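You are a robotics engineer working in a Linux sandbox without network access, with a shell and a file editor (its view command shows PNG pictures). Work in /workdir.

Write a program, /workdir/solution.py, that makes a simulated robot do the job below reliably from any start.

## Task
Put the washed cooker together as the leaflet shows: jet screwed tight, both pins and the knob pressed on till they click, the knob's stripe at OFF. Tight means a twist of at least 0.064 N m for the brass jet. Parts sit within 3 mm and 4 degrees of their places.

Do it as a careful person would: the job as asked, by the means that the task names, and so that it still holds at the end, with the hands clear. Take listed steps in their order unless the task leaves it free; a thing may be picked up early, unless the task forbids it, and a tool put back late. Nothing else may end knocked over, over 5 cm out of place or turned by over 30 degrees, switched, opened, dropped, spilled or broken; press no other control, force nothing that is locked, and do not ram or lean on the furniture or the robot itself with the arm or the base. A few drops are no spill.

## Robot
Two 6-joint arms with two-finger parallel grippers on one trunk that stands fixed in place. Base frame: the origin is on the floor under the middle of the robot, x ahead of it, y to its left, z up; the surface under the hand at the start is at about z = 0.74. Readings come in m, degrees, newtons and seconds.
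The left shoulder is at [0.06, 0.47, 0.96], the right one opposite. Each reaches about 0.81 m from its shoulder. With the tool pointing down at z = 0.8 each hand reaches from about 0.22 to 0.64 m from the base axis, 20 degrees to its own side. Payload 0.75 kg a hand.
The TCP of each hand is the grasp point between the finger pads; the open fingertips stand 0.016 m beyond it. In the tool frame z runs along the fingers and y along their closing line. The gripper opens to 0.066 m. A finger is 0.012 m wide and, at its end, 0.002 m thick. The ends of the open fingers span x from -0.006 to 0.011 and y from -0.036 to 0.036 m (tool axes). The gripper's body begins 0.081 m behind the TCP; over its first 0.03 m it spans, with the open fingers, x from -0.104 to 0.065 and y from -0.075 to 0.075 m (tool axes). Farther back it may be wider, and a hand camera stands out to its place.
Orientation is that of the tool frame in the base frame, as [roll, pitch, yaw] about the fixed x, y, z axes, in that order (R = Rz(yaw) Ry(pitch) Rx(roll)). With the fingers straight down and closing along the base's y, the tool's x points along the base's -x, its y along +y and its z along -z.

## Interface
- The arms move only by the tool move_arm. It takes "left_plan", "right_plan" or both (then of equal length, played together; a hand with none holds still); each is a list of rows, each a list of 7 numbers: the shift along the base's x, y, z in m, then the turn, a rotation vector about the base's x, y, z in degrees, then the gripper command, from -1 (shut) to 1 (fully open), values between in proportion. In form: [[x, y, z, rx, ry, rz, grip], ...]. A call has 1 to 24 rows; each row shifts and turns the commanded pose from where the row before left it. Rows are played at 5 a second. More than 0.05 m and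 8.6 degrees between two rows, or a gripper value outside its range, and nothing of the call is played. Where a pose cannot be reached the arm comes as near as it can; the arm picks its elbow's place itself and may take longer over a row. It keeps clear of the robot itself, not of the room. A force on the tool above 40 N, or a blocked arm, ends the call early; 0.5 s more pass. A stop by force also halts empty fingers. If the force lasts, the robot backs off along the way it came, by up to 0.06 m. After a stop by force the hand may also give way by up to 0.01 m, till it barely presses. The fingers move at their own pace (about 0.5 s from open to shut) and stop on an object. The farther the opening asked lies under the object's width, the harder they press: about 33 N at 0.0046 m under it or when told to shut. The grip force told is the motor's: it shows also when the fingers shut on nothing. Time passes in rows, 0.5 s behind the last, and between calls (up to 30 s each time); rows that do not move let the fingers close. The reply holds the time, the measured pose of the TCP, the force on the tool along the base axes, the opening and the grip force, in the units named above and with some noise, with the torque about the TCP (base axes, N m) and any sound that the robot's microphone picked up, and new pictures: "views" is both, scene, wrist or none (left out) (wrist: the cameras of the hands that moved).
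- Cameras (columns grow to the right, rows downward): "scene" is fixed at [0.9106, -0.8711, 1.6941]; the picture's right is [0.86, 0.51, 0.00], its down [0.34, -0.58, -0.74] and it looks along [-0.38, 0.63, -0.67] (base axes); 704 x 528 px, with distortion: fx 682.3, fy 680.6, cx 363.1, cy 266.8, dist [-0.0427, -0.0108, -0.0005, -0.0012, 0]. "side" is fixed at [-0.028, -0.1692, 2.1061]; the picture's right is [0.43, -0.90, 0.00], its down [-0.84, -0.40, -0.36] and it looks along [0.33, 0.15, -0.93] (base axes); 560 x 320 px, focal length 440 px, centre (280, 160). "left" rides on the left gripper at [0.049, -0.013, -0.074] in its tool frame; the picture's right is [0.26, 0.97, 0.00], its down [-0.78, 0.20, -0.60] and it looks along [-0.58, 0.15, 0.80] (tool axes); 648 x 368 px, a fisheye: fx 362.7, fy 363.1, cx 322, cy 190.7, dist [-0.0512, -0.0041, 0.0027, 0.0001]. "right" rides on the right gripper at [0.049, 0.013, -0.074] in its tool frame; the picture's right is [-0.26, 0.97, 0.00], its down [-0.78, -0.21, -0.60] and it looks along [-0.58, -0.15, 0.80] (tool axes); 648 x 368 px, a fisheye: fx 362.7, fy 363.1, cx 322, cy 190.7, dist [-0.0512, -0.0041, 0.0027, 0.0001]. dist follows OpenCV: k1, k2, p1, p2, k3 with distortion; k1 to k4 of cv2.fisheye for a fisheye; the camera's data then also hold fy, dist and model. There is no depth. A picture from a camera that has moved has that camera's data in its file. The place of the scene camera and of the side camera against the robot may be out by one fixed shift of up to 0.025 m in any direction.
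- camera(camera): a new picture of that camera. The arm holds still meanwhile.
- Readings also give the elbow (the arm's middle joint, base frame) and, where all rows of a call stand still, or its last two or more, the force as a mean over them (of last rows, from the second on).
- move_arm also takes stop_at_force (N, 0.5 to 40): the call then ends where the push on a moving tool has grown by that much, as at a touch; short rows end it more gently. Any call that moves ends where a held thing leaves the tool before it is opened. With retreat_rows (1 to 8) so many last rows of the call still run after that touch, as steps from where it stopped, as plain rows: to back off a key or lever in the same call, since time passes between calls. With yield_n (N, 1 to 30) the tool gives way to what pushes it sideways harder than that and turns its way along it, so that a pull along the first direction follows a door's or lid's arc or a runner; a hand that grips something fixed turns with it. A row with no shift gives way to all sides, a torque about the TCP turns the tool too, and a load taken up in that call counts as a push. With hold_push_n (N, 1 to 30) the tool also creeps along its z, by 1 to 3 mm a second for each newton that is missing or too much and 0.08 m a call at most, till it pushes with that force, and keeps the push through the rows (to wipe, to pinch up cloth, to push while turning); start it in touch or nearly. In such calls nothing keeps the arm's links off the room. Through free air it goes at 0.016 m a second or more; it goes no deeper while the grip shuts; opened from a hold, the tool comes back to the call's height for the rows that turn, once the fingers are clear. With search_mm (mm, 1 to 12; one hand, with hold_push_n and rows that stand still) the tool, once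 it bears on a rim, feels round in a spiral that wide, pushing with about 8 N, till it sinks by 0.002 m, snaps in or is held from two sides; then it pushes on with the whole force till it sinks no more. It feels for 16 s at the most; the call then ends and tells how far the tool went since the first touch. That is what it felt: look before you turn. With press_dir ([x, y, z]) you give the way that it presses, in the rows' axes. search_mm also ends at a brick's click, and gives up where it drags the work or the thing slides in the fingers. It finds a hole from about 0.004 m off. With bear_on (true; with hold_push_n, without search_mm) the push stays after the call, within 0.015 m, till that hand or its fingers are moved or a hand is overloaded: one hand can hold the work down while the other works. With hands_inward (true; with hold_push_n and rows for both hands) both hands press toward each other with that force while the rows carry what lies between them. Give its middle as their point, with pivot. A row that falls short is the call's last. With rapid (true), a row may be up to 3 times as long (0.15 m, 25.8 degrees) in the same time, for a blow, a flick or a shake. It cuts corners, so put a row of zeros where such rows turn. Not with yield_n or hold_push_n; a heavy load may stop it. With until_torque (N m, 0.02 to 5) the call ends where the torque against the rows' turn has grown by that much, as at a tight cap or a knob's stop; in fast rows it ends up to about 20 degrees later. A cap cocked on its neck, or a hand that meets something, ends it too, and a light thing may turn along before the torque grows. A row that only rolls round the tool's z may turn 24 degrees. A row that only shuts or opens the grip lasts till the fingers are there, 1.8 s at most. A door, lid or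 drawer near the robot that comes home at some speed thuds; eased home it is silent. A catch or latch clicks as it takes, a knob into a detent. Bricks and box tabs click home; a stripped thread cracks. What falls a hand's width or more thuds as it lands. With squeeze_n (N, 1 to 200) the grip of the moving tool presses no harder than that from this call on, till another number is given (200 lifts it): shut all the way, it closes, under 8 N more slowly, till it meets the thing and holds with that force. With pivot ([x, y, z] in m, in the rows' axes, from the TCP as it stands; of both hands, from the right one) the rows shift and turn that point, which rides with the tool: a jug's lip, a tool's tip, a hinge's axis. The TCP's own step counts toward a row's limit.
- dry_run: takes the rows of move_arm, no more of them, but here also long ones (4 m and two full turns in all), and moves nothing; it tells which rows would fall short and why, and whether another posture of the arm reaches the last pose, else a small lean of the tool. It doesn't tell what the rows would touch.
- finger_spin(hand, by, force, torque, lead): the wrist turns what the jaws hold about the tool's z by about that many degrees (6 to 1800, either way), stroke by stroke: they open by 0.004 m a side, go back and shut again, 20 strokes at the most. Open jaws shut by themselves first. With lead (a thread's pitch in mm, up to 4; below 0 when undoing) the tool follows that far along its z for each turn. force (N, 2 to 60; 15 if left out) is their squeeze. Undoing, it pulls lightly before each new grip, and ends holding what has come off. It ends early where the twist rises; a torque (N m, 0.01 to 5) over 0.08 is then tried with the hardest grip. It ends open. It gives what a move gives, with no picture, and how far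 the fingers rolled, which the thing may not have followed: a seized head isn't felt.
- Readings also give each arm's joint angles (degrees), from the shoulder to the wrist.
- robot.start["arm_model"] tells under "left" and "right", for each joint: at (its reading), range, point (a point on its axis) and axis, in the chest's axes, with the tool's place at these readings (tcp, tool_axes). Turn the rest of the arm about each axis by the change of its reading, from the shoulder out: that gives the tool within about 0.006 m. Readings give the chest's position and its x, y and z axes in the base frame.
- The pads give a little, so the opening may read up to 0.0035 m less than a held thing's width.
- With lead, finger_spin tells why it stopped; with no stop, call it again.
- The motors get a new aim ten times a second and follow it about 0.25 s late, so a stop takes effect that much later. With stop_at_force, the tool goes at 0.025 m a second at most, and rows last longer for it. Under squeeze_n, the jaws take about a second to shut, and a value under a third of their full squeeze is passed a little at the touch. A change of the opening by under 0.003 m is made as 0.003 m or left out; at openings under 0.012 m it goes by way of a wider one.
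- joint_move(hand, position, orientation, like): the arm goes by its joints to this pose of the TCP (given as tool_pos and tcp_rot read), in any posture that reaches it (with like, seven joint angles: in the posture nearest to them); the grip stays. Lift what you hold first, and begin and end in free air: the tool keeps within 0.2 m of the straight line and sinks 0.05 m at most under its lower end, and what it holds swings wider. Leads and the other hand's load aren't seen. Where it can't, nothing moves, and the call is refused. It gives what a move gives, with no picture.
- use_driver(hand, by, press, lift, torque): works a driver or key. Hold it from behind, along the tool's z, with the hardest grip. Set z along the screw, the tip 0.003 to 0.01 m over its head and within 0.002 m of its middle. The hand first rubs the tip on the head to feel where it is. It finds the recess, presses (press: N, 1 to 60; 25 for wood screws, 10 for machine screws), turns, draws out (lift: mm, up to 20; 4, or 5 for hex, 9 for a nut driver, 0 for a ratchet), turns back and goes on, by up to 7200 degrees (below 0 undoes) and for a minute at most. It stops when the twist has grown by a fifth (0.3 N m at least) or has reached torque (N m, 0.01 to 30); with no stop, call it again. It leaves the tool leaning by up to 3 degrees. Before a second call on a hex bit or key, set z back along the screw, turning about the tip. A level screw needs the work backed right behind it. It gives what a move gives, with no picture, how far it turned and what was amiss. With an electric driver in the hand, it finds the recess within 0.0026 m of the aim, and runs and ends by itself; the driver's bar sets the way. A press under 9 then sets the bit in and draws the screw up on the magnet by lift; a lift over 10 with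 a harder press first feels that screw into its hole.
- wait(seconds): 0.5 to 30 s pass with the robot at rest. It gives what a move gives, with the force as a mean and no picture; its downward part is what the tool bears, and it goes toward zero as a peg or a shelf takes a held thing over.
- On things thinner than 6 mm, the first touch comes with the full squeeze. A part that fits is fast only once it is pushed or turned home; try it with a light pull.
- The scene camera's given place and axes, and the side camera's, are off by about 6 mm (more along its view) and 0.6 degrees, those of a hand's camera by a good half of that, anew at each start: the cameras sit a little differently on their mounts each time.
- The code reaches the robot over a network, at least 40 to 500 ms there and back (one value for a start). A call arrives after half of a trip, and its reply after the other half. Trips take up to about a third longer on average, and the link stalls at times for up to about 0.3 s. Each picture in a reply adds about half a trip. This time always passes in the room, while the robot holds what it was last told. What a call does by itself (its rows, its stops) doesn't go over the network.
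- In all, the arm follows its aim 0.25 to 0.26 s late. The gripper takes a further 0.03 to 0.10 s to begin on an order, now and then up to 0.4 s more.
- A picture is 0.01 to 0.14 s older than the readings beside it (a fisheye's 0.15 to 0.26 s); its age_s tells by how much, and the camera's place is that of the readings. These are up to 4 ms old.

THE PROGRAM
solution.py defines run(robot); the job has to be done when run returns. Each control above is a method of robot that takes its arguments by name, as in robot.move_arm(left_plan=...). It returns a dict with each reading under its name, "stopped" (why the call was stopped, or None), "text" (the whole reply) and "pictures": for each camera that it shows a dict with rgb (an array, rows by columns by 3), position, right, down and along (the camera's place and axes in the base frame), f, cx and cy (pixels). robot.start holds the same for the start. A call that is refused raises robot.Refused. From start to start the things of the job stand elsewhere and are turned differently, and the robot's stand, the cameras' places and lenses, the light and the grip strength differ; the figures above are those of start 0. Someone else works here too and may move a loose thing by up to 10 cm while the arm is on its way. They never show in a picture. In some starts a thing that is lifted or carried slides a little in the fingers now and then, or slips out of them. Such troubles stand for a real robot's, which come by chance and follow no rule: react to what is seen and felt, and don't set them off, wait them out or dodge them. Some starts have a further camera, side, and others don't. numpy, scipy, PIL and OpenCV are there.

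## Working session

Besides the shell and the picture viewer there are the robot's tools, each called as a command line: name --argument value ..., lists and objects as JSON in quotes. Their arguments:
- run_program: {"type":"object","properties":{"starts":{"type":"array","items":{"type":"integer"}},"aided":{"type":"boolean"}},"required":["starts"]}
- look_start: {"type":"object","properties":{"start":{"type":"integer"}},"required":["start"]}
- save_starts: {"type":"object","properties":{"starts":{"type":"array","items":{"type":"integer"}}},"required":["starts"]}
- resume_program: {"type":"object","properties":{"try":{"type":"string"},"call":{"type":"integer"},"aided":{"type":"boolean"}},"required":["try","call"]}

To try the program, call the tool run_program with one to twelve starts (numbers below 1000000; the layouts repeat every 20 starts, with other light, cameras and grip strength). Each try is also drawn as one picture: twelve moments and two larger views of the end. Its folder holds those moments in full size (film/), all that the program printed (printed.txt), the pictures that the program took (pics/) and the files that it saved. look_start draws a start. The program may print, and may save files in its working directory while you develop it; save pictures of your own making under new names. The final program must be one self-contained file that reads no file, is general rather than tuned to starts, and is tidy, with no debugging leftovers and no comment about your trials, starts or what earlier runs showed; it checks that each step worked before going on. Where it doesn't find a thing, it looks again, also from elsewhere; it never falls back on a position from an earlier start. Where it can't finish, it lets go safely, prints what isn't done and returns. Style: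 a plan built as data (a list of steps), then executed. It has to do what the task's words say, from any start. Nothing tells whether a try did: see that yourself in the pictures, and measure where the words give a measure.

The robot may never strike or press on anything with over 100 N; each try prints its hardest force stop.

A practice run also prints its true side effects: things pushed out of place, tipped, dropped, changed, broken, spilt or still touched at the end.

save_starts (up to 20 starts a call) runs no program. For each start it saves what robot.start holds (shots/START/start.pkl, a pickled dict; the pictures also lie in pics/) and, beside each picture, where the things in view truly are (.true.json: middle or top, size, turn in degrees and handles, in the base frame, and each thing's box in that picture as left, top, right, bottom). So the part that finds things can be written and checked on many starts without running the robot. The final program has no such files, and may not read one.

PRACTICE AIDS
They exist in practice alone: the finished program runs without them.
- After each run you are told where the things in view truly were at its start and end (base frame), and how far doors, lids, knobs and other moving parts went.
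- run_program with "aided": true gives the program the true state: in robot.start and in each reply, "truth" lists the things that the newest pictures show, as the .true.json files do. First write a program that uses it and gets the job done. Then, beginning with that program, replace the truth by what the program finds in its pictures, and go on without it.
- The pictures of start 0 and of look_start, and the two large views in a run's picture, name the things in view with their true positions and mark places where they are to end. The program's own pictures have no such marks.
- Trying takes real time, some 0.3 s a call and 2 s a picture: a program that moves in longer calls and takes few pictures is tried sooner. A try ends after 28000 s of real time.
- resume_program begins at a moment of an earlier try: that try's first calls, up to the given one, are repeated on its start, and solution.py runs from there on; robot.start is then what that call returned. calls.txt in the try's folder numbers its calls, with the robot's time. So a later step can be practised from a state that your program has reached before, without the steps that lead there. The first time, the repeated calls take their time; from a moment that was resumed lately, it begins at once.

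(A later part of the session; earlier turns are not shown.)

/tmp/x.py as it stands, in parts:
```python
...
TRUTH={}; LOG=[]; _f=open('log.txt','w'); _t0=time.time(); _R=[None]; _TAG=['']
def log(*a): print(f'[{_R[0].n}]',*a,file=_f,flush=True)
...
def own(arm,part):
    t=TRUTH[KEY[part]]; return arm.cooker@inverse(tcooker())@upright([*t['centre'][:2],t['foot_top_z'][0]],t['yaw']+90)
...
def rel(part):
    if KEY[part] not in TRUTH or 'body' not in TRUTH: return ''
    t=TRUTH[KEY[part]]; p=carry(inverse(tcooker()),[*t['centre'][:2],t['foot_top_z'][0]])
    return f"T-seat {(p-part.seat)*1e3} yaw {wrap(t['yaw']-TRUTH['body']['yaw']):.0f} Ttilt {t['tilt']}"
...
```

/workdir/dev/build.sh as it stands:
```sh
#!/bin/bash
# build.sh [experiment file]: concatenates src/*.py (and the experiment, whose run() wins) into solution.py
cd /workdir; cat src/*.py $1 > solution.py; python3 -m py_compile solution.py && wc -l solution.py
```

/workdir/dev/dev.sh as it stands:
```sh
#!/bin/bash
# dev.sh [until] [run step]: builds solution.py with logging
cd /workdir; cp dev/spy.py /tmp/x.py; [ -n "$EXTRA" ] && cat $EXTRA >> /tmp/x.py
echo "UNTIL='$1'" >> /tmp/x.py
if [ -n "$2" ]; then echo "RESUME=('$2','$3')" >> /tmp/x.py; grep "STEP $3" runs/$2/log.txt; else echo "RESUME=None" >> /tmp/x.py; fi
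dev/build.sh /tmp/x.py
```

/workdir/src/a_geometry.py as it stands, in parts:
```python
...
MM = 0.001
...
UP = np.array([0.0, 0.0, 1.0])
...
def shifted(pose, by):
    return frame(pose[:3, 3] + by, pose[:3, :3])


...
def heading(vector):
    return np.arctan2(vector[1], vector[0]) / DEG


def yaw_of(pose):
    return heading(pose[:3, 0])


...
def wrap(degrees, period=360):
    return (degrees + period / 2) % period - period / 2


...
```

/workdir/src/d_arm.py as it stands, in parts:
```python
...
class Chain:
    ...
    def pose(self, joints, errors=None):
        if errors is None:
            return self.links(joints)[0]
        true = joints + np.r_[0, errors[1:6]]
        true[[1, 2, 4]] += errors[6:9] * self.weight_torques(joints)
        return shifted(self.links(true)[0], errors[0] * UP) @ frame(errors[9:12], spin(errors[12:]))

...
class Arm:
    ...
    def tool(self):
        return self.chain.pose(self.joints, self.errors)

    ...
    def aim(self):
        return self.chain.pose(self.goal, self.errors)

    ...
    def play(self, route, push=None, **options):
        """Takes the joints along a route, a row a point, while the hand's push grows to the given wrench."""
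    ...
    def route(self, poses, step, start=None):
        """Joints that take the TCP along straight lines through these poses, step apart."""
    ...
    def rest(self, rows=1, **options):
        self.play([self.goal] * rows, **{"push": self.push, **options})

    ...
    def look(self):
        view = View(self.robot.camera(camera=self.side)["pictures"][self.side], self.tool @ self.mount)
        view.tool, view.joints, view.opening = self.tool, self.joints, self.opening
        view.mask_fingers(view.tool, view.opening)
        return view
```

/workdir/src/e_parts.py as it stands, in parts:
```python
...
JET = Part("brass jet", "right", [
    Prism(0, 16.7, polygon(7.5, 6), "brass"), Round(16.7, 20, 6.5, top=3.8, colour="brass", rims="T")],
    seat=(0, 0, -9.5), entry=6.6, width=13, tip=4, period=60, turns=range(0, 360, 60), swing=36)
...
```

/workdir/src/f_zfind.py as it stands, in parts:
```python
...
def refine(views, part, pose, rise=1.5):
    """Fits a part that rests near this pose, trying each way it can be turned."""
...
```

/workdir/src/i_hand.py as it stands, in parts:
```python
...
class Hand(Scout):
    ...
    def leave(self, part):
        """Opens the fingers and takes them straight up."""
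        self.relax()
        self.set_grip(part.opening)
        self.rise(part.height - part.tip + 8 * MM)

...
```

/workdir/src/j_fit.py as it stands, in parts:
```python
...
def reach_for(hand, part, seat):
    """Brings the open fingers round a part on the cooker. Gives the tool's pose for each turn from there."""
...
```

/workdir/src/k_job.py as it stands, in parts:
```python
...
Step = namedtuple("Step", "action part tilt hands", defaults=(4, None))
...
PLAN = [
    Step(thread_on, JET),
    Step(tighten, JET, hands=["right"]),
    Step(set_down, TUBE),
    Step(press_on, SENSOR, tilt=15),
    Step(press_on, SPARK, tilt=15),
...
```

```bash
cd /workdir; sed -n '/STEP sensor /,$p' runs/034_start3/log.txt | grep -v "settle\|see_cooker True" | cut -c1-180
```

```text
[868] STEP sensor 1255s
[872]   find_cooker left [ 0.2 -0.2  0.   0.   0.   0. ]
[875]   found left [335.4 218.1 748.9] T-err [ 0.3  0.8 -0.1] Ttilt 0 looks 1
[875]   pick lean 24 azimuth -84 radial -42 facing -58 radial -55
[886]   sink [-1.   0.1  0.4 -0.2  0.   0.1] F [0.6, -0.3, 3.7] 61/0.74 105/0.77
[893]   held [ 0.1  0.6 -0.1 -0.2  0.   0.1] 72/0.71 1 open 7.6 T-err [-0.   0.6  0.4] Ttilt 0
[896]   held [ 0.1 -0.1  0.  -0.1  0.   0. ] 72/0.71 1 open 7.6 T-err [-0.7  0.7  0.2] Ttilt 1
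[901]     push -4.0 [-0.8  0.4  4.1] rot [-0.  -0.2  0.3] F [2.5, -3.8, 9.1] T-seat [-0.9  1.4  3.5] yaw -161 Ttilt 8
[901]   dab at [-0.2  0.   7. ] -> [-0.6  0.4 -2.9] T-seat [-0.9  1.4  3.5] yaw -161 Ttilt 8
[903]     push -6.0 [-0.9  0.4  3.6] rot [ 0.3 -0.2  0.2] F [-4.7, 7.3, 8.8] T-seat [-0.9  1.4  3.5] yaw -161 Ttilt 7
[904]     push -9.0 [-1.2  0.5  2.6] rot [0.2 0.  0.2] F [-3.9, 6.1, 10.7] T-seat [-0.9  1.4  2.5] yaw -161 Ttilt 7
[905]    HEARD snap
[905]     push -12.0 [-0.9  0.2 -0.2] rot [0.2 0.1 0.2] F [5.5, -6.9, 13.0] T-seat [ 0.1  1.4 -0.5] yaw -161 Ttilt 8
[905]   before let go [-0.9  0.2 -0.2] push -12.0
[908]   left T-seat [ 0.1  1.4 -0.5] yaw -161 Ttilt 8 -> T-seat [ 0.1  1.4 -0.5] yaw -161 Ttilt 8
[917]   inspect [-0.  -0.3  0.7] [-6.1 -3.4  0. ] 129/0.74 cooker 310/0.74 329/0. | T-seat [ 0.1  1.4 -0.5] yaw -161 Ttilt 8
[917] STEP spark 1333s
[920]   found left [335.8 178.5 748.4] T-err [-0.6 -0.4 -0.6] Ttilt 0 looks 1
[920]   pick lean 6 azimuth -48 radial -47 facing -46 radial -51
[932]   sink [ 1.9 -0.2  0.3 -0.1 -0.2  0.2] F [0.9, 0.3, 2.4] 70/0.90 106/0.81
[939]   held [-0.2  0.7 -0.5 -0.2  0.   0. ] 53/0.52 20/0.23 21/0.24 21 open 8.6 T-err [ 1.  -0.9 -2.8] Ttilt 0
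[942]   held [ 0.2  0.  -0.  -0.   0.   0. ] 64/0.63 32/0.38 39/0.42 21 open 8.9 T-err [ 1.  -1.2 -2.9] Ttilt 0
[947]     push -4.0 [1.5 0.7 3. ] rot [ 0.1 -0.7  0.1] F [-4.7, 4.2, 4.0] T-seat [0.6 0.4 5.5] yaw -178 Ttilt 3
[947]   dab at [-0.2  0.   7. ] -> [ 1.8  0.7 -4. ] T-seat [0.6 0.4 5.5] yaw -178 Ttilt 3
[949]     push -6.0 [1.5 1.  1.8] rot [ 0.1 -0.6  0.2] F [-3.1, 5.1, 7.7] T-seat [0.6 0.4 4.5] yaw -179 Ttilt 2
[950]     push -9.0 [1.5 1.  0.5] rot [ 0.1 -0.6  0.2] F [2.6, -3.8, 9.9] T-seat [0.6 0.4 3.5] yaw -179 Ttilt 3
[951]     push -12.0 [1.5 1.  0.3] rot [ 0.1 -0.5  0.2] F [-0.6, 2.9, 13.0] T-seat [0.6 0.4 3.5] yaw -179 Ttilt 2
[952]    HEARD snap
[952]     push -15.0 [ 1.7  0.9 -1.9] rot [ 0.  -0.6  0.2] F [8.9, -8.1, 14.6] T-seat [0.6 0.4 0.5] yaw -179 Ttilt 3
[952]   before let go [ 1.7  0.9 -1.9] push -15.0
[955]   left T-seat [0.6 0.4 0.5] yaw -179 Ttilt 3 -> T-seat [0.6 0.4 0.5] yaw -179 Ttilt 3
[964]   inspect [-0.5  0.1  0.6] [-1.2  0.1 -0. ] 115/0.64 cooker 375/0.73 314/0. | T-seat [0.6 0.4 0.5] yaw -179 Ttilt 3
[964] STEP sensorS 1411s
[968]   find_cooker right [-0.5 -0.3  0.   0.   0.  -0. ]
[980]   sink [ 0.6  0.7  0.8  0.3 -0.2  0.3] F [1.4, 1.6, 3.3] 282/0.72
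[986]   left T-seat [ 1.  -0.6  0.5] yaw -161 Ttilt 2 -> T-seat [ 1.  -0.6  0.5] yaw -161 Ttilt 2
[995]   inspect [-0.1  0.   0. ] [-0.7  1.2  0. ] 117/0.72 cooker 317/0.67 367/0. | T-seat [ 1.  -0.6  0.5] yaw -161 Ttilt 2
[995] STEP sparkS 1449s
[1006]   sink [ 0.4  0.3 -1.  -0.1 -0.1  0.4] F [2.3, 2.7, 3.3] 323/0.62
[1012]   left T-seat [ 0.6 -0.6  0.5] yaw -178 Ttilt 1 -> T-seat [ 0.6 -0.6  0.5] yaw -178 Ttilt 1
[1021]   inspect [0.  0.4 0.7] [1.2 0.  0. ] 121/0.66 cooker 331/0.67 299/0. | T-seat [ 0.6 -0.6  0.5] yaw -178 Ttilt 1
[1021] STEP head 1477s
[1024]   found right [ 331.6 -256.   743.5] T-err [-1.7 -0.4 -0.5] Ttilt 0 looks 1
[1024]   pick lean 9 azimuth 36 radial 38 facing 50 radial 47
[1033]   sink [-0.   0.4 -0.4  0.5 -0.4 -0.2] F [2.2, 0.3, 3.1] 175/0.56 402/0.63
[1040]   held [ 0.5 -0.1 -0.7  0.2  0.2 -0. ] 166/0.62 52/0.17 50/0.17 21 open 46.5 T-err [-1.9 -0.2  1. ] Ttilt 0
[1043]   held [ 0.2 -0.   0.  -0.   0.5  0. ] 164/0.61 42/0.14 44/0.15 21 open 46.5 T-err [-1.  0.  1.] Ttilt 0
[1052]   sink [ 0.6  0.4  1.3  0.1 -0.2  0.1] F [-11.9, -13.2, 3.9] T-seat [1.3 0.1 0.1] yaw 14 Ttilt 0
[1052]   before let go [ 0.3 -0.2  1.2] push 0.0
[1055]   left T-seat [1.3 0.1 0.1] yaw 14 Ttilt 0 -> T-seat [1.3 0.1 0.1] yaw 14 Ttilt 0
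[1061]   inspect [ 0.3  0.2 -0.2] [ 0.2  0.  -0. ] 377/0.64 cooker 278/0.63 236/0. | T-seat [1.3 0.1 0.1] yaw 14 Ttilt 0
[1061] STEP crown 1535s
[1064]   found right [ 335.6 -358.3  742.4] T-err [-0.7 -0.5 -1.6] Ttilt 0 looks 1
[1064]   pick lean 9 azimuth 72 radial 22 facing 50 radial 47
[1073]   sink [-0.4  0.2 -0.4  0.  -0.1 -0. ] F [0.6, 0.6, 4.3] 224/0.80 473/0.79
[1080]   held [-0.4 -0.2 -0.4  0.2 -0.6 -0. ] 206/0.82 1 open 57.4 T-err [-1.4 -0.6  0.3] Ttilt 0
[1083]   held [ 0.  -0.   0.3 -0.  -0.1  0. ] 184/0.72 1 open 57.4 T-err [-0.7 -0.1  1.1] Ttilt 2
[1093]   sink [ 0.5  0.2  0.4  0.2 -0.3  0. ] F [7.2, 7.8, 7.2] T-seat [ 0.3 -0.9  0.2] yaw -22 Ttilt 0
[1093]   before let go [ 0.3 -0.3  0.4] push 0.0
[1096]   left T-seat [ 0.3 -0.9  0.2] yaw -22 Ttilt 0 -> T-seat [ 0.2 -1.9  0.2] yaw -22 Ttilt 0
[1102]   inspect [-0.5 -0.7 -0.4] [-0.4  0.  -0. ] 429/0.78 cooker 348/0.59 362/0. | T-seat [ 0.2 -1.9  0.2] yaw -22 Ttilt 0
[1102] STEP cap 1603s
[1105]   found right [ 391.9 -441.2  743. ] T-err [-2.5  0.2 -1. ] Ttilt 0 looks 1
[1105]   pick lean 9 azimuth -60 radial 5 facing 50 radial 47
[1110]   RECOVER <run_path>.Setback: the burner cap has been moved
[1125]   found right [ 329.  -382.8  742.9] T-err [-3.   1.  -1.1] Ttilt 0 looks 4
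[1125]   pick lean 9 azimuth -48 radial 18 facing 50 radial 47
[1133]   sink [ 0.1  0.1  0.   0.2 -0.3 -0. ] F [1.4, 0.1, 2.6] 113/0.70 238/0.71
[1140]   held [ 0.3 -0.1  0.2 -0.1  0.7  0. ] 104/0.69 1 open 57.8 T-err [-3.   1.  -0.6] Ttilt 0
[1143]   held [ 0.2 -0.   0.  -0.   0.4  0. ] 91/0.61 63/0.38 62/0.38 21 open 57.8 T-err [-0.9  0.   0.4] Ttilt 1
[1149]   sink [ 1.2  1.2  0.7  0.8 -0.3 -0.1] F [3.5, 4.0, 5.4] T-seat [1.3 0.1 0.5] yaw 101 Ttilt 0
[1149]   before let go [1.6 0.1 0.6] push 0.0
[1152]   left T-seat [1.3 0.1 0.5] yaw 101 Ttilt 0 -> T-seat [ 0.3 -0.9  0.5] yaw 101 Ttilt 0
[1158]   inspect [ 0.1 -0.1  0.7] [-0.6  0.7  0. ] 225/0.66 cooker 263/0.60 256/0. | T-seat [ 0.3 -0.9  0.5] yaw 101 Ttilt 0
[1158] STEP ring 1696s
[1161]   found right [ 504.1 -299.7  742.2] T-err [ 1.4  1.  -1.8] Ttilt 0 looks 1
[1161]   pick lean 0 azimuth 60 radial 21 facing 74 radial 47
[1170]   sink [-0.3  0.1  1.3  0.3 -0.3 -0.1] F [-0.9, 0.4, 6.0] 63/0.56 234/0.64
[1177]   held [ 6.1  0.3 -1.8  0.1 -0.3  3.4] 24/0.39 14/0.16 16/0.20 21 open 1.3 T-err [0.7 1.3 0.9] Ttilt 1
[1180]   held [ 0.   0.2  0.1 -0.1  0.3 -0. ] 42/0.71 1 open 1.3 T-err [0.6 0.8 1.1] Ttilt 1
[1191]   sink [ 0.5  0.7  0.4  0.3 -0.2  0.1] F [1.4, 2.5, 7.3] T-seat [ 0.3 -0.9  0.5] yaw 9 Ttilt 0
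[1191]   before let go [0.8 0.2 0.5] push 0.0
[1194]   left T-seat [ 0.3 -0.9  0.5] yaw 9 Ttilt 0 -> T-seat [ 1.3 -0.9  0.5] yaw 9 Ttilt 0
[1200]   inspect [ 0.9  0.4 -1.5] [ 0.3 -1.1  0. ] 249/0.57 cooker 476/0.71 508/0. | T-seat [ 1.3 -0.9  0.5] yaw 9 Ttilt 0
[1200] STEP collar 1775s
[1204]   find_cooker left [ 1.2 -1.4  0.   0.   0.  -0.1]
[1207]   found left [321.  350.6 743.9] T-err [-2.   1.3 -0.1] Ttilt 0 looks 1
[1207]   relay ((np.float64(24.322171450789945), 0, 336, 300), array([-135.,   60.,    0.]), 0, 'right') limit 67.26258663361135 27s
[1207]   pick lean 0 azimuth -24 radial -25 facing -58 radial -64
[1216]   sink [-0.3  0.3 -0.9  0.2  0.1 -0.5] F [-4.3, 1.1, 3.6] 188/0.77 352/0.76
[1223]   held [-0.6  0.1 -0.4  0.1  0.   0. ] 184/0.73 1 open 48.5 T-err [-3.3  1.   0.1] Ttilt 0
[1226]   held [ 0.   0.  -0.   0.1  0.1  0. ] 200/0.79 1 open 48.5 T-err [-1.8  2.1 -0.4] Ttilt 0
[1231]   sink [ 0.3 -0.2  0.1 -0.3 -0.3  0. ] F [0.6, -0.4, 7.6] T-seat [ -3.7 148.1   0.5] yaw 35 Ttilt 0
[1231]   before let go [-131.2   69.5    0.1] push 0.0
[1234]   left T-seat [ -3.7 148.1   0.5] yaw 35 Ttilt 0 -> T-seat [ -3.7 148.1   0.5] yaw 35 Ttilt 0
[1238]   find_cooker right [-0.   0.3  0.   0.   0.   0.7]
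[1241]   found right [333.5  28.1 810.1] T-err [-1.   0.5  0.1] Ttilt 0 looks 1
[1241]   pick lean 0 azimuth 38 radial 61 facing 50 radial 51
[1248]   sink [ 0.1 -0.   0.8 -0.  -0.1  0.3] F [-0.2, -1.8, 2.1] 190/0.77 360/0.77
[1253]     push 2.0 [125.5  79.5  13.3] rot [-0.3  0.2  0. ] F [3.6, 7.1, -3.1] T-seat [ -2.7 148.1  12.5] yaw 35 Ttilt 0
[1256]   held [-0.3 -0.2  0.  -0.   0.1 -0. ] 187/0.73 1 open 48.8 T-err [-0.7  0.7  0.3] Ttilt 0
[1259]   held [-0.1  0.   0.1  0.1 -0.2 -0. ] 189/0.74 1 open 48.8 T-err [-1.3  0.3  0.3] Ttilt 1
[1268]   sink [ 0.4  0.6  0.6  0.3 -0.3  0.1] F [1.1, 2.5, 10.0] T-seat [0.2 0.9 0.5] yaw 46 Ttilt 0
[1268]   before let go [0.5 0.1 0.6] push 0.0
[1271]   left T-seat [0.2 0.9 0.5] yaw 46 Ttilt 0 -> T-seat [ 0.2 -0.1  0.5] yaw 46 Ttilt 0
[1277]   inspect [-0.2 -0.2 -0.5] [ 0.3 -0.8 -0. ] 334/0.75 cooker 481/0.68 343/0. | T-seat [ 0.2 -0.1  0.5] yaw 46 Ttilt 0
[1277] STEP knob 1975s
[1281]   find_cooker left [-0.7 -0.7  0.   0.   0.  -0.1]
[1284]   found left [333.2 286.7 744. ] T-err [-0.6  0.4 -0. ] yaw 0 Ttilt 0 looks 1
[1284]   relay ((np.float64(23.436300674554644), 0, 0, 0), array([-135.,   60.,    0.]), 60, 'right') limit inf 13s
[1284]   pick lean 0 azimuth 2 radial -34 facing 62 radial -64
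[1293]   sink [-0.3  0.1  0.3 -0.3 -0.1 -0. ] F [-0.1, 0.5, 2.6] 187/0.69 351/0.71
[1300]   held [-0.1  0.2  0.  -0.3  0.1 -0.4] 132/0.74 1 open 10.9 T-err [-2.1  0.1  0.8] yaw 2 Ttilt 0
[1303]   held [ 0.1  0.   0.  -0.2  0.1 -0.2] 122/0.68 1 open 10.9 T-err [-0.5  0.1  0.6] yaw 2 Ttilt 1
[1307]   sink [-0.2 -0.2  1.  -0.  -0.2 -0.1] F [1.1, -0.2, 7.5] T-seat [ -4.7 148.2  -8.7] yaw 59 Ttilt 1
[1307]   before let go [-131.5   69.    -8.2] push 0.0
[1310]   left T-seat [ -4.7 148.2  -8.7] yaw 59 Ttilt 1 -> T-seat [ -4.7 148.2  -8.7] yaw 59 Ttilt 0
[1314]   find_cooker right [ 0.  -0.4  0.   0.   0.   0.4]
[1317]   found right [332.8  27.8 810.3] T-err [-0.5  0.5  0.3] yaw 1 Ttilt 0 looks 1
[1317]   pick lean 0 azimuth 62 radial 61 facing 2 radial 51
[1326]   sink [ 0.5  0.2 -0.   0.1 -0.  -0.1] F [1.3, 2.6, 2.7] 206/0.73 381/0.75
[1333]   held [-0.1 -0.1 -0.  -0.   0.1 -0.1] 131/0.71 1 open 10.9 T-err [-0.7  0.5  1.3] yaw 1 Ttilt 1
[1336]   held [0.  0.  0.  0.2 0.1 0.3] 116/0.62 78/0.48 89/0.46 21 open 10.9 T-err [-0.3  1.   1.5] yaw 0 Ttilt 1
[1341]     push -4.0 [-0.1  0.2  4.8] rot [ 0.1 -0.1  0.2] F [-3.0, -2.7, 2.6] T-seat [ 0.2 -0.1  4.3] yaw 0 Ttilt 1
[1341]   dab at [-0.3  0.  11. ] -> [ 0.1  0.2 -6.2] T-seat [ 0.2 -0.1  4.3] yaw 0 Ttilt 1
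[1343]     push -6.0 [1.1 0.  2.3] rot [ 0.1 -0.2  0.2] F [0.2, 0.5, 12.6] T-seat [0.2 0.9 1.3] yaw 0 Ttilt 1
[1344]     push -9.0 [1.1 0.  2.3] rot [ 0.1 -0.3  0.2] F [-0.8, -1.7, 13.2] T-seat [0.2 0.9 1.3] yaw 0 Ttilt 1
[1345]     push -12.0 [1.1 0.  2.2] rot [ 0.1 -0.3  0.2] F [-0.1, 0.1, 15.7] T-seat [0.2 0.9 1.3] yaw 0 Ttilt 1
[1346]    HEARD snap
[1346]     push -15.0 [0.5 0.1 1.4] rot [ 0.1 -0.2  0.2] F [0.2, -0.3, 16.9] T-seat [ 0.2 -0.1  0.3] yaw 0 Ttilt 1
[1346]   before let go [0.5 0.1 1.4] push -15.0
[1349]   left T-seat [ 0.2 -0.1  0.3] yaw 0 Ttilt 1 -> T-seat [ 0.2 -0.1  0.3] yaw 0 Ttilt 0
[1355]   inspect [0.1 0.1 0.2] [-1.2 -1.5 -2.1] 316/0.66 cooker 565/0.69 422/0. | T-seat [ 0.2 -0.1  0.3] yaw 0 Ttilt 0
[1355] STEP supp 2165s
[1359]   find_cooker left [-0.6 -0.3  0.   0.   0.  -0.1]
[1362]   found left [494.  289.4 744.2] T-err [-0.6  0.8  0.2] yaw -0 Ttilt 0 looks 1
[1362]   pick lean 15 azimuth 12 radial -23 facing -88 radial -51
[1371]   sink [-0.6 -0.1  0.1 -0.1 -0.1 -0.3] F [1.2, -0.4, 3.0] 256/0.72 633/0.70
[1378]   held [-1.1  0.  -1.  -0.1 -0.1 -0.1] 167/0.79 1 open 5.6 T-err [-1.5  0.4  4.4] yaw -0 Ttilt 1
[1381]   held [ 0.  -0.1 -0.2  0.   0.2 -0. ] 158/0.75 1 open 5.6 T-err [-0.3  1.2  3.7] yaw 1 Ttilt 1
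[1385]   sink [ 0.5 -0.9 19.1 -0.5 -0.2  0.1] F [5.3, -5.2, 11.0] T-seat [0.3 0.1 8.5] yaw 0 Ttilt 3
[1390]   held [ 3.9 -1.   2.   0.8  3.7  0.3] 175/0.75 1 open 5.6 T-err [-1.7  2.4  9.7] yaw 0 Ttilt 4
[1395]   sink [ 2.  -0.7 21.1 -1.1 -0.8  0.3] F [11.0, -8.6, 2.3] T-seat [ 1.3 -0.9 19.5] yaw 0 Ttilt 0
[1400]   held [ 1.5 -0.1  0.5  0.1  1.1  0.1] 178/0.74 1 open 5.6 T-err [-0.4  1.3  4.1] yaw 0 Ttilt 1
[1405]   sink [ 3.2 -2.1 21.  -1.1 -0.8  0.1] F [7.6, -5.1, 8.5] T-seat [ 4.2 -3.  13.5] yaw 0 Ttilt 2
[1410]   held [ 3.6  0.2  1.4 -0.   3.2 -0.1] 189/0.72 1 open 5.6 T-err [-0.8  3.2  8.1] yaw -0 Ttilt 4
[1413]   sink [ 2.  -1.2 20.8 -0.7 -0.6  0.3] F [8.6, -8.4, 3.9] T-seat [ 3.2 -2.  17.5] yaw -1 Ttilt 1
[1418]   held [ 1.4 -0.1  0.5  0.   1.3  0. ] 194/0.69 1 open 5.6 T-err [-0.6  1.7  3.6] yaw 0 Ttilt 1
[1421]   sink [ 1.6 -3.2 21.  -1.  -0.6  0.1] F [6.8, -6.1, 5.9] T-seat [ 0.2 -3.9 14.5] yaw -1 Ttilt 2
[1423]   RECOVER <run_path>.Setback: the pan support does not go down
[1428]   held [ 3.4 -0.   1.2  0.   3.   0. ] 204/0.69 1 open 5.6 T-err [-0.   2.3  6.6] yaw 0 Ttilt 3
[1432]   sink [ 1.6 -3.5 19.9 -1.3 -0.9  0. ] F [6.3, -5.1, 8.3] T-seat [ 1.2 -3.9  9.5] yaw -1 Ttilt 3
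[1437]   held [ 5.2  0.2  1.2 -0.1  4.6 -0.1] 194/0.61 59/0.25 84/0.30 21 open 5.6 T-err [-0.4  3.5 10. ] yaw 1 Ttilt 5
[1441]   sink [ 2.9 -2.3 18.9 -1.2 -0.8  0.2] F [7.4, -4.2, 6.8] T-seat [ 2.3 -0.9  8.5] yaw -1 Ttilt 3
[1446]   held [ 4.2  0.   0.5 -0.   3.7  0. ] 204/0.59 56/0.22 87/0.28 21 open 5.6 T-err [-0.5  2.6 10.3] yaw 1 Ttilt 5
[1449]   sink [ 0.8 -2.2 21.1 -0.7 -0.5 -0.2] F [0.7, -0.1, 4.1] T-seat [ 1.2 -3.9 18.5] yaw -1 Ttilt 1
[1454]   held [ 1.5 -0.3  0.5  0.2  1.2  0.1] 232/0.59 75/0.26 127/0.34 21 open 5.6 T-err [-0.5  0.9  3.5] yaw 0 Ttilt 1
[1457]   sink [ 1.5 -1.3 20.5 -0.4 -0.7 -0.1] F [0.1, 0.5, 2.8] T-seat [ 2.3 -0.9 19.5] yaw -1 Ttilt 0
[1462]   held [ 0.8  0.   0.1 -0.   0.7 -0.1] 230/0.59 64/0.22 131/0.35 21 open 5.6 T-err [0.4 0.7 2.6] yaw 0 Ttilt 1
[1468]   sink [ 1.3 -2.8 20.8 -1.2 -0.2  0.4] F [1.7, -0.2, 7.0] T-seat [ 1.2 -3.9 20.5] yaw 0 Ttilt 0
[1470]   RECOVER <run_path>.Setback: the pan support does not go down
[1475]   held [ 1.3  0.2  0.2 -0.1  1.1  0.1] 232/0.58 66/0.23 138/0.36 21 open 5.6 T-err [-0.7  1.5  2.5] yaw 1 Ttilt 1
[1478]   sink [ 1.8 -1.9 20.5 -0.9 -0.3  0.3] F [0.2, 0.1, 5.4] T-seat [ 2.2 -2.9 19.5] yaw 0 Ttilt 1
[1483]   held [ 0.4  0.1  0.  -0.1  0.4  0.1] 230/0.57 61/0.20 153/0.40 21 open 5.6 T-err [-0.9  0.2  1.2] yaw 1 Ttilt 0
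[1486]   sink [ 0.3 -2.2 20.5 -0.7 -0.3 -0. ] F [-0.6, 0.9, 6.0] T-seat [ 0.2 -1.9 19.5] yaw -1 Ttilt 0
[1491]   held [ 0.4  0.2  0.1 -0.2  0.4  0.2] 227/0.57 61/0.20 144/0.37 21 open 5.6 T-err [-0.1  0.3  1.1] yaw 1 Ttilt 0
[1494]   sink [ 0.5 -1.7 20.6 -0.7 -0.3  0. ] F [-2.4, 2.3, 4.2] T-seat [ 1.2 -2.9 19.5] yaw -1 Ttilt 0
[1499]   held [ 1.   0.1  0.3 -0.   0.7 -0.1] 231/0.57 66/0.21 138/0.36 21 open 5.6 T-err [-1.1  1.1  1.9] yaw 1 Ttilt 1
[1502]   sink [ 0.4 -2.  20.  -0.7 -0.5 -0.1] F [-1.6, 1.8, 4.4] T-seat [ 1.2 -1.9 19.5] yaw -1 Ttilt 0
[1507]   held [ 0.5 -0.1  0.1  0.1  0.4 -0.1] 229/0.56 69/0.20 141/0.36 21 open 5.6 T-err [-0.8  0.5  1.8] yaw 1 Ttilt 1
[1510]   sink [ 0.7 -2.3 19.9 -1.  -0.3  0.1] F [1.1, 0.6, 5.5] T-seat [ 0.2 -3.9 19.5] yaw -1 Ttilt 0
[1512]   RECOVER <run_path>.Setback: the pan support does not go down
[1517]   held [ 1.3  0.2  0.1 -0.1  1.1  0.2] 235/0.57 64/0.18 152/0.38 21 open 5.6 T-err [-0.5  0.9  3.2] yaw 0 Ttilt 1
[1520]   sink [ 1.9 -1.2 19.4 -0.6 -0.3  0.5] F [2.1, -1.2, 3.8] T-seat [ 2.3 -0.9 16.5] yaw 0 Ttilt 1
[1525]   held [ 2.  -0.5  0.1  0.4  1.6 -0.3] 231/0.56 65/0.18 145/0.35 21 open 5.6 T-err [-0.9  1.1  5.2] yaw 1 Ttilt 2
[1529]   sink [ 2.1 -0.6 18.5 -1.2 -0.5  0.6] F [1.0, 0.3, 4.7] T-seat [ 2.3  0.1 14.5] yaw 0 Ttilt 1
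[1534]   held [ 2.6  0.1 -0.1 -0.1  2.2 -0.1] 234/0.55 73/0.20 141/0.34 21 open 5.6 T-err [-0.5  0.8  5.1] yaw -0 Ttilt 2
[1537]   sink [ 1.5 -2.  20.  -1.1 -0.4  0.4] F [2.8, -0.5, 5.0] T-seat [ 3.2 -4.  19.5] yaw 0 Ttilt 0
[1542]   held [ 1.1 -0.1 -0.   0.1  0.9  0.1] 236/0.55 62/0.16 145/0.34 21 open 5.6 T-err [-0.5  0.7  2.4] yaw 0 Ttilt 1
[1545]   sink [ 1.3 -1.7 19.1 -0.9 -0.2  0.2] F [0.5, 1.0, 4.0] T-seat [ 2.3  0.1 18.5] yaw -1 Ttilt 0
[1550]   held [ 0.8  0.1  0.1 -0.   0.7 -0. ] 240/0.56 78/0.20 152/0.34 21 open 5.6 T-err [-0.3 -0.6  2. ] yaw -0 Ttilt 1
[1555]   sink [-0.  -2.  19.  -1.  -0.3  0. ] F [-1.6, 0.6, 5.7] T-seat [-0.7 -1.8 17.5] yaw -1 Ttilt 1
[1557]   RECOVER <run_path>.Setback: the pan support does not go down
[1562]   held [ 2.5  0.5 -0.3 -0.4  2.1  0.3] 247/0.56 67/0.18 156/0.32 21 open 5.6 T-err [-0.8  0.2  5.4] yaw 1 Ttilt 2
[1566]   sink [ 1.6 -1.  18.2 -0.9 -0.9  0.4] F [2.2, 0.4, 3.7] T-seat [ 2.3 -0.9 15.5] yaw 0 Ttilt 1
[1571]   held [ 2.2  0.4  0.1 -0.3  1.7 -0.2] 262/0.48 79/0.20 172/0.31 21 open 5.6 T-err [-0.4  1.5  3.1] yaw 0 Ttilt 2
[1578]   sink [ 0.4 -0.3  0.1 -0.5 -0.2  0.2] F [-5.1, 3.6, 2.6] T-seat [0.3 0.1 0.5] yaw 0 Ttilt 0
[1578]   before let go [-0.3  0.1  0.6] push 0.0
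[1581]   left T-seat [0.3 0.1 0.5] yaw 0 Ttilt 0 -> T-seat [2.3 0.1 0.5] yaw 0 Ttilt 0
[1587]   inspect [ 1.8  1.  -0.2] [-0.2 -0.1  0.7] 696/0.75 cooker 586/0.72 569/0. | T-seat [2.3 0.1 0.5] yaw 0 Ttilt 0
[1589] END 2821s
```

```bash
cd /workdir; for s in 1 2 3; do echo == $s; grep "stroke" runs/034_start$s/log.txt | cut -c1-200 | awk '{print}' | sed 's/T-seat//; s/Ttilt.*//; s/stroke//' | awk 'NR%3==0' | head -24; done
```

```text
== 1
[168]    10 False [13.9 21.9 14.1 22.1 14.1 22.1 14.3 14.3 14.3] T [ 9 10  2  7 -1  6  2  9  7] turned -24.0  [0.3 0.  3. ] yaw 46 
[198]    10 False [14.3 22.3 14.1 21.9 14.1 22.1 13.9 13.9 13.9] T [ 7  9  0  4 -2  4  4  6  7] turned -27.0  [0.3 0.  3. ] yaw -34 
[228]    10 False [14.1 22.1 14.1 22.1 14.5 22.4 13.9 13.9 13.9] T [11 11  5  6  1  8 -5  9  9] turned -30.0  [0.3 0.  2. ] yaw -122 
[258]    10 False [14.3 22.3 13.9 21.9 14.1 22.1 13.9 13.9 13.9] T [-2  9 10  6 -5  2  1  7 11] turned -28.0  [0.3 0.  2. ] yaw 149 
[288]    10 False [14.1 21.9 14.3 22.3 14.3 22.3 13.9 13.9 13.9] T [ 9 10  2  8  5  4  1 12  8] turned -29.0  [0.3 0.  2. ] yaw 62 
[318]    10 False [13.9 21.9 14.1 22.1 13.9 21.9 14.3 14.3 14.3] T [ 9  8 12  4 -6  3  1  6  6] turned -27.0  [0.3 0.  2. ] yaw -20 
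[348]    10 False [14.1 22.1 14.3 22.3 13.9 21.9 13.9 13.9 13.9] T [ 6  3  4  6 -5  8 -1 10  9] turned -26.0  [0.3 0.  1. ] yaw -99 
[378]    10 False [14.1 22.1 13.9 21.9 14.5 22.4 14.1 13.9 13.9] T [ 0 10  9  5 -3  3 -1 11  5] turned -30.0  [0.3 0.  1. ] yaw 175 
[408]    10 False [14.3 22.3 13.9 21.9 14.1 22.1 13.9 13.9 13.9] T [-8  8  2  7 -4  2  4  5  8] turned -30.0  [0.3 0.  1. ] yaw 87 
[438]    10 False [14.1 22.1 14.1 22.1 14.5 22.4 13.9 13.9 13.9] T [ 0  4 -1  5 -3  7 -7  9 11] turned -30.0  [0.3 0.  1. ] yaw -1 
[468]    10 False [13.8 21.8 13.9 21.9 13.9 21.9 14.3 14.3 14.3] T [-11  12  -4   5  -3   5  -3  10  12] turned -25.0  [0.3 0.  0. ] yaw -84 
[498]    10 False [13.8 21.8 14.5 22.4 13.9 21.9 14.1 14.1 14.1] T [-12  -1  10   9   5   6   1   8   9] turned -27.0  [0.3 0.  0. ] yaw -166 
[525]    22 False [13.4 22.4 13.9 21.9 13.6 21.6 13.6 13.6 13.4 13.4 13.1 12.6] T [-1  9  4  5 -5  9  4 15 17 14 16 22] turned -1.0  [0.3 0.  0. ] yaw 164 
[555]    10 False [13.6 21.6 14.3 22.3 13.9 21.9 13.9 13.8 12.9] T [ 7  7 10 10 -6  5  5  9 14] turned 0.0  [0.3 0.  0. ] yaw 165 
[585]    10 False [13.8 21.6 14.3 22.3 13.9 21.9 13.9 13.9 14.3] T [-1 12  1  6  0  4 -6 17  9] turned 0.0  [0.3 0.  0. ] yaw 165 
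[615]    10 False [13.8 21.8 14.3 22.3 13.9 21.9 13.9 13.8 12.8] T [ 7  8 13  7 -2  6  3 12 15] turned 1.0  [0.3 0.  0. ] yaw 165 
[645]    10 False [13.8 21.8 14.3 22.3 13.9 21.9 13.9 13.8 12.8] T [-1  8 -4  2 -2  5  1  7 13] turned 0.0  [0.3 0.  0. ] yaw 165 
[688]    10 False [13.9 21.8 14.3 22.3 13.9 21.9 13.9 14.1 14.3] T [-1  6  4  4 13  7 -2 13  6] turned 0.0  [0.3 0.  0. ] yaw 165 
[718]    10 False [13.9 21.9 14.3 22.3 13.9 21.9 13.9 13.9 12.9] T [ 0  7  4  5 10  5 -2 12  3] turned 0.0  [0.3 0.  0. ] yaw 165 
[748]    10 False [13.8 21.8 14.3 22.3 13.9 21.9 13.9 13.6 12.9] T [-1  9 -1  6 -4  7 -3  4 16] turned 0.0  [0.3 0.  0. ] yaw 165 
[778]    10 False [13.8 21.8 14.3 22.3 13.9 21.9 13.9 13.8 12.9] T [ 3 10 -8  6  7  5  1 13 17] turned 0.0  [0.3 0.  0. ] yaw 165 
[808]    10 False [13.9 21.8 14.3 22.3 13.9 21.9 13.9 13.6 12.8] T [ 3  8  1  2  9  8  4 16 19] turned 0.0  [0.3 0.  0. ] yaw 165 
[838]    10 False [13.8 21.8 14.3 22.3 13.9 21.9 13.9 13.9 12.9] T [ 9 -3 -8  6  3  9 -5 13  1] turned 0.0  [0.3 0.  0. ] yaw 165 
[868]    10 False [13.8 21.8 14.3 22.3 13.9 21.9 13.9 13.8 12.9] T [ 3  6 13  6 -2  9 -3 14  8] turned 1.0  [0.3 0.  0. ] yaw 165 
== 2
[164]    10 False [14.  22.1 14.  22.1 14.  22.1 14.3 14.3 14.3] T [-12   9  11   9  10   9  13  13  12] turned -23.0  [0.3 0.  3. ] yaw 111 
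[194]    10 False [14.3 22.4 14.  22.1 14.  22.1 14.  14.  14. ] T [-10  12   7  13   8  11  -7  13  12] turned -28.0  [0.3 0.  3. ] yaw 27 
[224]    10 False [14.  22.1 14.  22.1 14.3 22.4 14.  14.  14. ] T [ 1 13 10  7  3  9 12 14 11] turned -28.0  [0.3 0.  2. ] yaw -58 
[254]    10 False [14.  22.1 14.  22.1 14.  22.1 14.3 14.3 14.3] T [-2  8  4 15  2  9 -5 13 12] turned -26.0  [0.3 0.  2. ] yaw -140 
[284]    10 False [14.3 22.4 14.  22.1 14.  22.1 14.  14.  14. ] T [ 8 13 12 12  8 13  7 14 15] turned -28.0  [0.3 0.  2. ] yaw 145 
[314]    10 False [14.  22.1 14.  22.1 14.3 22.4 14.  14.  14. ] T [ 0  7 11 10 10  5  0 10 10] turned -29.0  [0.3 0.  2. ] yaw 59 
[344]    10 False [14.3 22.1 14.  22.1 14.  22.1 14.3 14.3 14.3] T [-3  7  6 12  8 12  8 15  9] turned -27.0  [0.3 0.  1. ] yaw -23 
[374]    10 False [14.3 22.4 14.  22.1 14.  22.1 14.  14.  14. ] T [-4 12 11 15 12 10 11 10  9] turned -28.0  [0.3 0.  1. ] yaw -97 
[404]    10 False [14.  22.1 14.  22.1 14.3 22.4 14.  14.  14. ] T [-2  9  9 15 11  9 -3 13 15] turned -28.0  [0.3 0.  1. ] yaw -180 
[434]    10 False [14.  22.1 14.  22.1 14.  22.1 14.3 14.3 14.3] T [ 3 11  4 12  3 10 -7 13 11] turned -24.0  [0.3 0.  1. ] yaw 101 
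[464]    10 False [14.  22.1 14.3 22.1 13.7 21.8 14.  14.  14. ] T [-6 11  9 15  0 10 -2 15 16] turned -29.0  [0.3 0.  0. ] yaw 17 
[494]    10 False [14.  22.1 13.7 21.6 14.3 22.4 14.  14.  14. ] T [ 1 13  6  9 10  5 -2  8 15] turned -28.0  [0.3 0.  0. ] yaw -62 
[524]    10 False [14.  22.1 14.  22.1 14.  22.1 14.3 14.3 14. ] T [-7 12 10  4 11  7 11 14 16] turned -1.0  [0.3 0.  0. ] yaw -118 
[554]    10 False [14.  22.1 14.  22.1 14.  22.1 14.3 14.3 14. ] T [-3  9 10 15 12 14 14  9 17] turned 0.0  [0.3 0.  0. ] yaw -118 
[584]    10 False [14.3 22.1 14.  22.1 14.  22.1 12.9 12.6 12.9] T [ 2 11 10  6 10 10 -6 24 18] turned -12.0  [0.3 0.  0. ] yaw -131 
[614]    10 False [14.3 22.4 14.  22.1 14.  22.1 14.  14.3 14.3] T [-2  8  8  9  7  9  7 16 11] turned 0.0  [0.3 0.  0. ] yaw -131 
[658]    10 False [14.3 22.4 13.4 22.4 14.  22.1 14.  14.3 14. ] T [-7 10  9  9 -5 11 -5 15 16] turned 0.0  [0.3 0.  0. ] yaw -131 
[688]    10 False [14.3 22.1 13.4 22.4 14.  22.1 14.  14.3 14.3] T [-15  12   8  15  -1  11   0  19  13] turned 0.0  [0.3 0.  0. ] yaw -131 
[718]    10 False [14.3 22.1 13.4 22.4 14.  22.1 14.  14.3 14.3] T [-6 13 14  6 -1  8 -1 14 13] turned 0.0  [0.3 0.  0. ] yaw -131 
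[748]    10 False [14.3 22.1 13.4 22.4 14.  22.1 14.  14.3 14.3] T [-17  16  10   9  13  12   6  18  12] turned 0.0  [0.3 0.  0. ] yaw -131 
[771]    10 True [12.9 13.7] T [-15  21] turned 0.0  [0.3 0.  0. ] yaw -131 
== 3
[167]    10 False [14.2 22.1 14.2 22.1 14.5 22.4 14.2 13.9 13.9] T [ 5  9  2  8  1 10  0 12 11] turned -28.0  [ 0.3 -0.9  3. ] yaw 116 
[197]    10 False [14.2 22.1 13.9 22.1 13.9 21.8 14.2 14.2 14.2] T [ 0 10 12 10 11  8 -2  6 12] turned -29.0  [ 0.3 -0.9  3. ] yaw 31 
[227]    10 False [13.9 22.1 14.5 22.4 14.2 22.1 14.2 14.2 14.2] T [-9  8  5 10  3  8 -1 10 12] turned -29.0  [ 0.3 -0.9  2. ] yaw -52 
[257]    10 False [13.9 22.1 13.9 21.8 14.2 22.1 14.2 14.2 14.2] T [-10  12   9  10   3   6   4   9  12] turned -25.0  [ 0.3 -0.9  2. ] yaw -132 
[287]    10 False [14.2 22.4 13.9 22.1 13.9 22.1 13.9 13.9 13.9] T [ 2  7  3  8  0 10  1 14 10] turned -28.0  [ 0.3 -0.9  2. ] yaw 147 
[317]    10 False [13.9 22.1 14.5 22.4 14.2 22.1 14.2 14.2 14.2] T [-8 10  0  9 -2  9 -3  9 12] turned -26.0  [ 0.3 -0.9  2. ] yaw 65 
[347]    10 False [13.9 22.1 13.9 21.8 14.2 22.1 14.5 14.2 14.2] T [ 2 12  0 10  2  8 -1  7  9] turned -20.0  [ 0.3 -0.9  1. ] yaw -8 
[377]    10 False [14.2 22.1 13.9 22.1 14.2 22.1 13.9 13.9 13.9] T [ 5  6 -1  6 -1  9 12 12  9] turned -27.0  [ 0.3 -0.9  1. ] yaw -92 
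[407]    10 False [13.9 22.1 14.5 22.4 14.2 22.1 14.2 14.2 14.2] T [-4  6  1 11 -2  8  0 11 11] turned -26.0  [ 0.3 -0.9  1. ] yaw -173 
[437]    10 False [14.2 22.1 13.9 22.1 14.5 22.4 14.2 14.2 14.2] T [ 3  9  3  8  2  8  1 10 12] turned -26.0  [ 0.3 -0.9  1. ] yaw 109 
[467]    10 False [14.2 22.1 13.9 22.1 14.2 22.1 13.5 12.5 12.5] T [-1  9 10  8  0 12  7  6  9] turned -16.0  [ 0.3 -0.9  1. ] yaw 39 
[497]    10 False [14.2 22.1 14.2 22.1 13.9 22.1 14.2 14.2 14.2] T [ 0 10  5 10  4  9  0 15 10] turned -28.0  [ 0.3 -0.9  0. ] yaw -46 
[527]    10 False [13.9 22.1 13.9 22.1 14.5 22.4 13.2 13.2 13.5] T [ 4  3 10  6  3  7  3 21 22] turned -20.0  [ 0.3 -0.9  0. ] yaw -125 
[557]    10 False [14.2 22.4 14.2 22.1 14.2 22.1 13.9 13.9 12.9] T [ 1  4  8 11  1 11  0 13 21] turned 0.0  [ 0.3 -0.9  0. ] yaw -133 
[587]    10 False [14.2 22.1 14.2 22.1 14.2 22.1 13.9 12.5 12.9] T [ 1  9 -2  9  7  8 -4  2 22] turned 0.0  [ 0.3 -0.9  0. ] yaw -133 
[617]    10 False [14.2 22.1 14.2 22.1 14.2 22.1 13.9 12.9 12.9] T [ 2 11 -3 11  3 11 12  7 19] turned 0.0  [ 0.3 -0.9  0. ] yaw -133 
[661]    10 False [14.2 22.4 14.2 22.1 14.2 22.1 13.9 14.2 14.2] T [ 1  4  1  8 11 10 -3 12  9] turned 0.0  [ 0.3 -0.9  0. ] yaw -133 
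[691]    10 False [14.2 22.1 14.2 22.1 14.2 22.1 13.9 12.5 12.9] T [-6  9  3  9 -4  9 -1  1 21] turned 0.0  [ 0.3 -0.9  0. ] yaw -133 
[721]    10 False [14.2 22.1 14.2 22.1 14.2 22.1 13.9 12.9 13.2] T [ 0  8  0  9 12  5 -2  6 19] turned 0.0  [ 0.3 -0.9  0. ] yaw -133 
[751]    10 False [14.2 22.4 14.2 22.1 14.2 22.1 13.9 14.2 14.2] T [-1  6 11  9 -1  6 -4 12 11] turned 0.0  [ 0.3 -0.9  0. ] yaw -133 
[781]    10 False [14.2 22.4 14.2 22.1 14.2 22.1 13.9 14.2 14.2] T [-2  9  0 10 -2 10 10 12 12] turned 0.0  [ 0.3 -0.9  0. ] yaw -133 
[811]    10 False [14.2 22.1 14.2 22.1 14.2 22.1 13.9 14.2 14.2] T [ 3  8 -5  6 11 11  1 13 11] turned 0.0  [ 0.3 -0.9  0. ] yaw -133 
```

```bash
cd /workdir
cat > /tmp/e35.py <<'E'

def tighten(hand, part):
    seat = shifted(hand.seat(part), 3 * MM * UP)
    grasp = reach_for(hand, part, seat)
    seat = shifted(hand.seat(part), 1.5 * MM * UP)
    def arc(first, last):
        return [grasp(turn) for turn in np.linspace(first, last, 2 + int(abs(last - first) / 7))[1:]]
    def back(first):
        now = wrap(heading(hand.aim[:3, 1]) - heading(grasp(0)[:3, 1]))
        hand.grip = 24 * MM
        hand.play([hand.goal] * 2 + hand.route(arc(now, first), 25 * MM))
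    def seen():
        hand.rest(2)
        v = hand.look()
        f = refine([v], part, seat)
        o = own(hand, part)
        log('   seen', (f.pose[:3,3]-o[:3,3])*1e3, 'yaw err', round(wrap(yaw_of(f.pose)-yaw_of(o),60),1), f'{f.matched:.0f}/{f.share:.2f}')
    for k in range(26):
        half = 36 if k < 15 else 20
        y0 = TRUTH['jet']['yaw']
        back(half)
        if k % 3 == 0 or k >= 15: seen()
        hand.grip = 0
        sq = 22
        hand.rest(3, squeeze_n=sq)
        o1, t1 = hand.opening, hand.reply['right_torque'][2]
        try:
            hand.play(hand.route(arc(half, -half), 25 * MM if k < 15 else 6 * MM), until_torque=0.06)
            st = ''
        except Setback as e:
            st = str(e) + ' | ' + hand.reply['text'][:300]
        log('  stroke', k, 'open', round(o1*1e3,1), round(hand.opening*1e3,1), 'T', t1, hand.reply['right_torque'][2], 'at', round(wrap(heading(hand.tool[:3, 1]) - heading(grasp(0)[:3, 1]))), 'turned', wrap(TRUTH['jet']['yaw']-y0), rel(JET), st)
    hand.leave(part)
PLAN[1] = Step(tighten, JET, hands=["right"])
E
EXTRA=/tmp/e35.py dev/dev.sh jetT 034_start3 jetT
```

```text
[125] STEP jetT 230s
1733 solution.py
```

resume_program --try "034_start3" --call 125 --aided true

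```text
start 3: the program ran to its end; ended at 583 s after 212 calls; force stops 0; side effects: none; picture: runs/035_start3/film.png
truly, at the start (base frame, m): spare cooker body middle [0.45, -0.029, 0.785], turned -88.0 degrees; mixing tube middle [0.574, -0.439, 0.761], turned -129.0 degrees; burner head middle [0.337, -0.257, 0.755], turned -88.0 degrees; brass burner crown middle [0.34, -0.359, 0.754], turned -88.0 degrees; burner cap middle [0.396, -0.442, 0.751], turned -88.0 degrees; drip ring middle [0.508, -0.301, 0.753], turned -88.0 degrees; spare pan support middle [0.498, 0.29, 0.774], turned 12.0 degrees; knob collar middle [0.325, 0.351, 0.748], turned -20.0 degrees; brass jet middle [0.481, -0.441, 0.754], turned 92.0 degrees; spare cooker knob middle [0.337, 0.287, 0.756], turned -88.0 degrees; spark pin middle [0.341, 0.178, 0.765], turned 92.0 degrees; flame sensor middle [0.339, 0.218, 0.765], turned 92.0 degrees; pin block middle [0.34, 0.198, 0.75], turned -88.0 degrees; pan support tray middle [0.456, 0.277, 0.747], turned -88.0 degrees; burner tray middle [0.448, -0.339, 0.747], turned -88.0 degrees
truly, at the end (base frame, m): spare cooker body middle [0.45, -0.029, 0.785], turned -88.0 degrees; mixing tube middle [0.574, -0.439, 0.761], turned -129.0 degrees; burner head middle [0.337, -0.257, 0.755], turned -88.0 degrees; brass burner crown middle [0.34, -0.359, 0.754], turned -88.0 degrees; burner cap middle [0.396, -0.442, 0.751], turned -88.0 degrees; drip ring middle [0.508, -0.301, 0.753], turned -88.0 degrees; spare pan support middle [0.498, 0.29, 0.774], turned 12.0 degrees; knob collar middle [0.325, 0.351, 0.748], turned -20.0 degrees; brass jet middle [0.475, -0.029, 0.81], turned 139.0 degrees; spare cooker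 knob middle [0.337, 0.287, 0.756], turned -88.0 degrees; spark pin middle [0.341, 0.178, 0.765], turned 92.0 degrees; flame sensor middle [0.339, 0.218, 0.765], turned 92.0 degrees; pan support tray middle [0.456, 0.277, 0.747], turned -88.0 degrees; pin block middle [0.34, 0.198, 0.75], turned -88.0 degrees; cooker leaflet middle [0.768, 0.042, 0.873], turned -94.0 degrees; burner tray middle [0.448, -0.339, 0.747], turned -88.0 degrees
brass jet: stopped in row 3 (right hand): the held thing left the tool; the commanded pose is now the measured one
```

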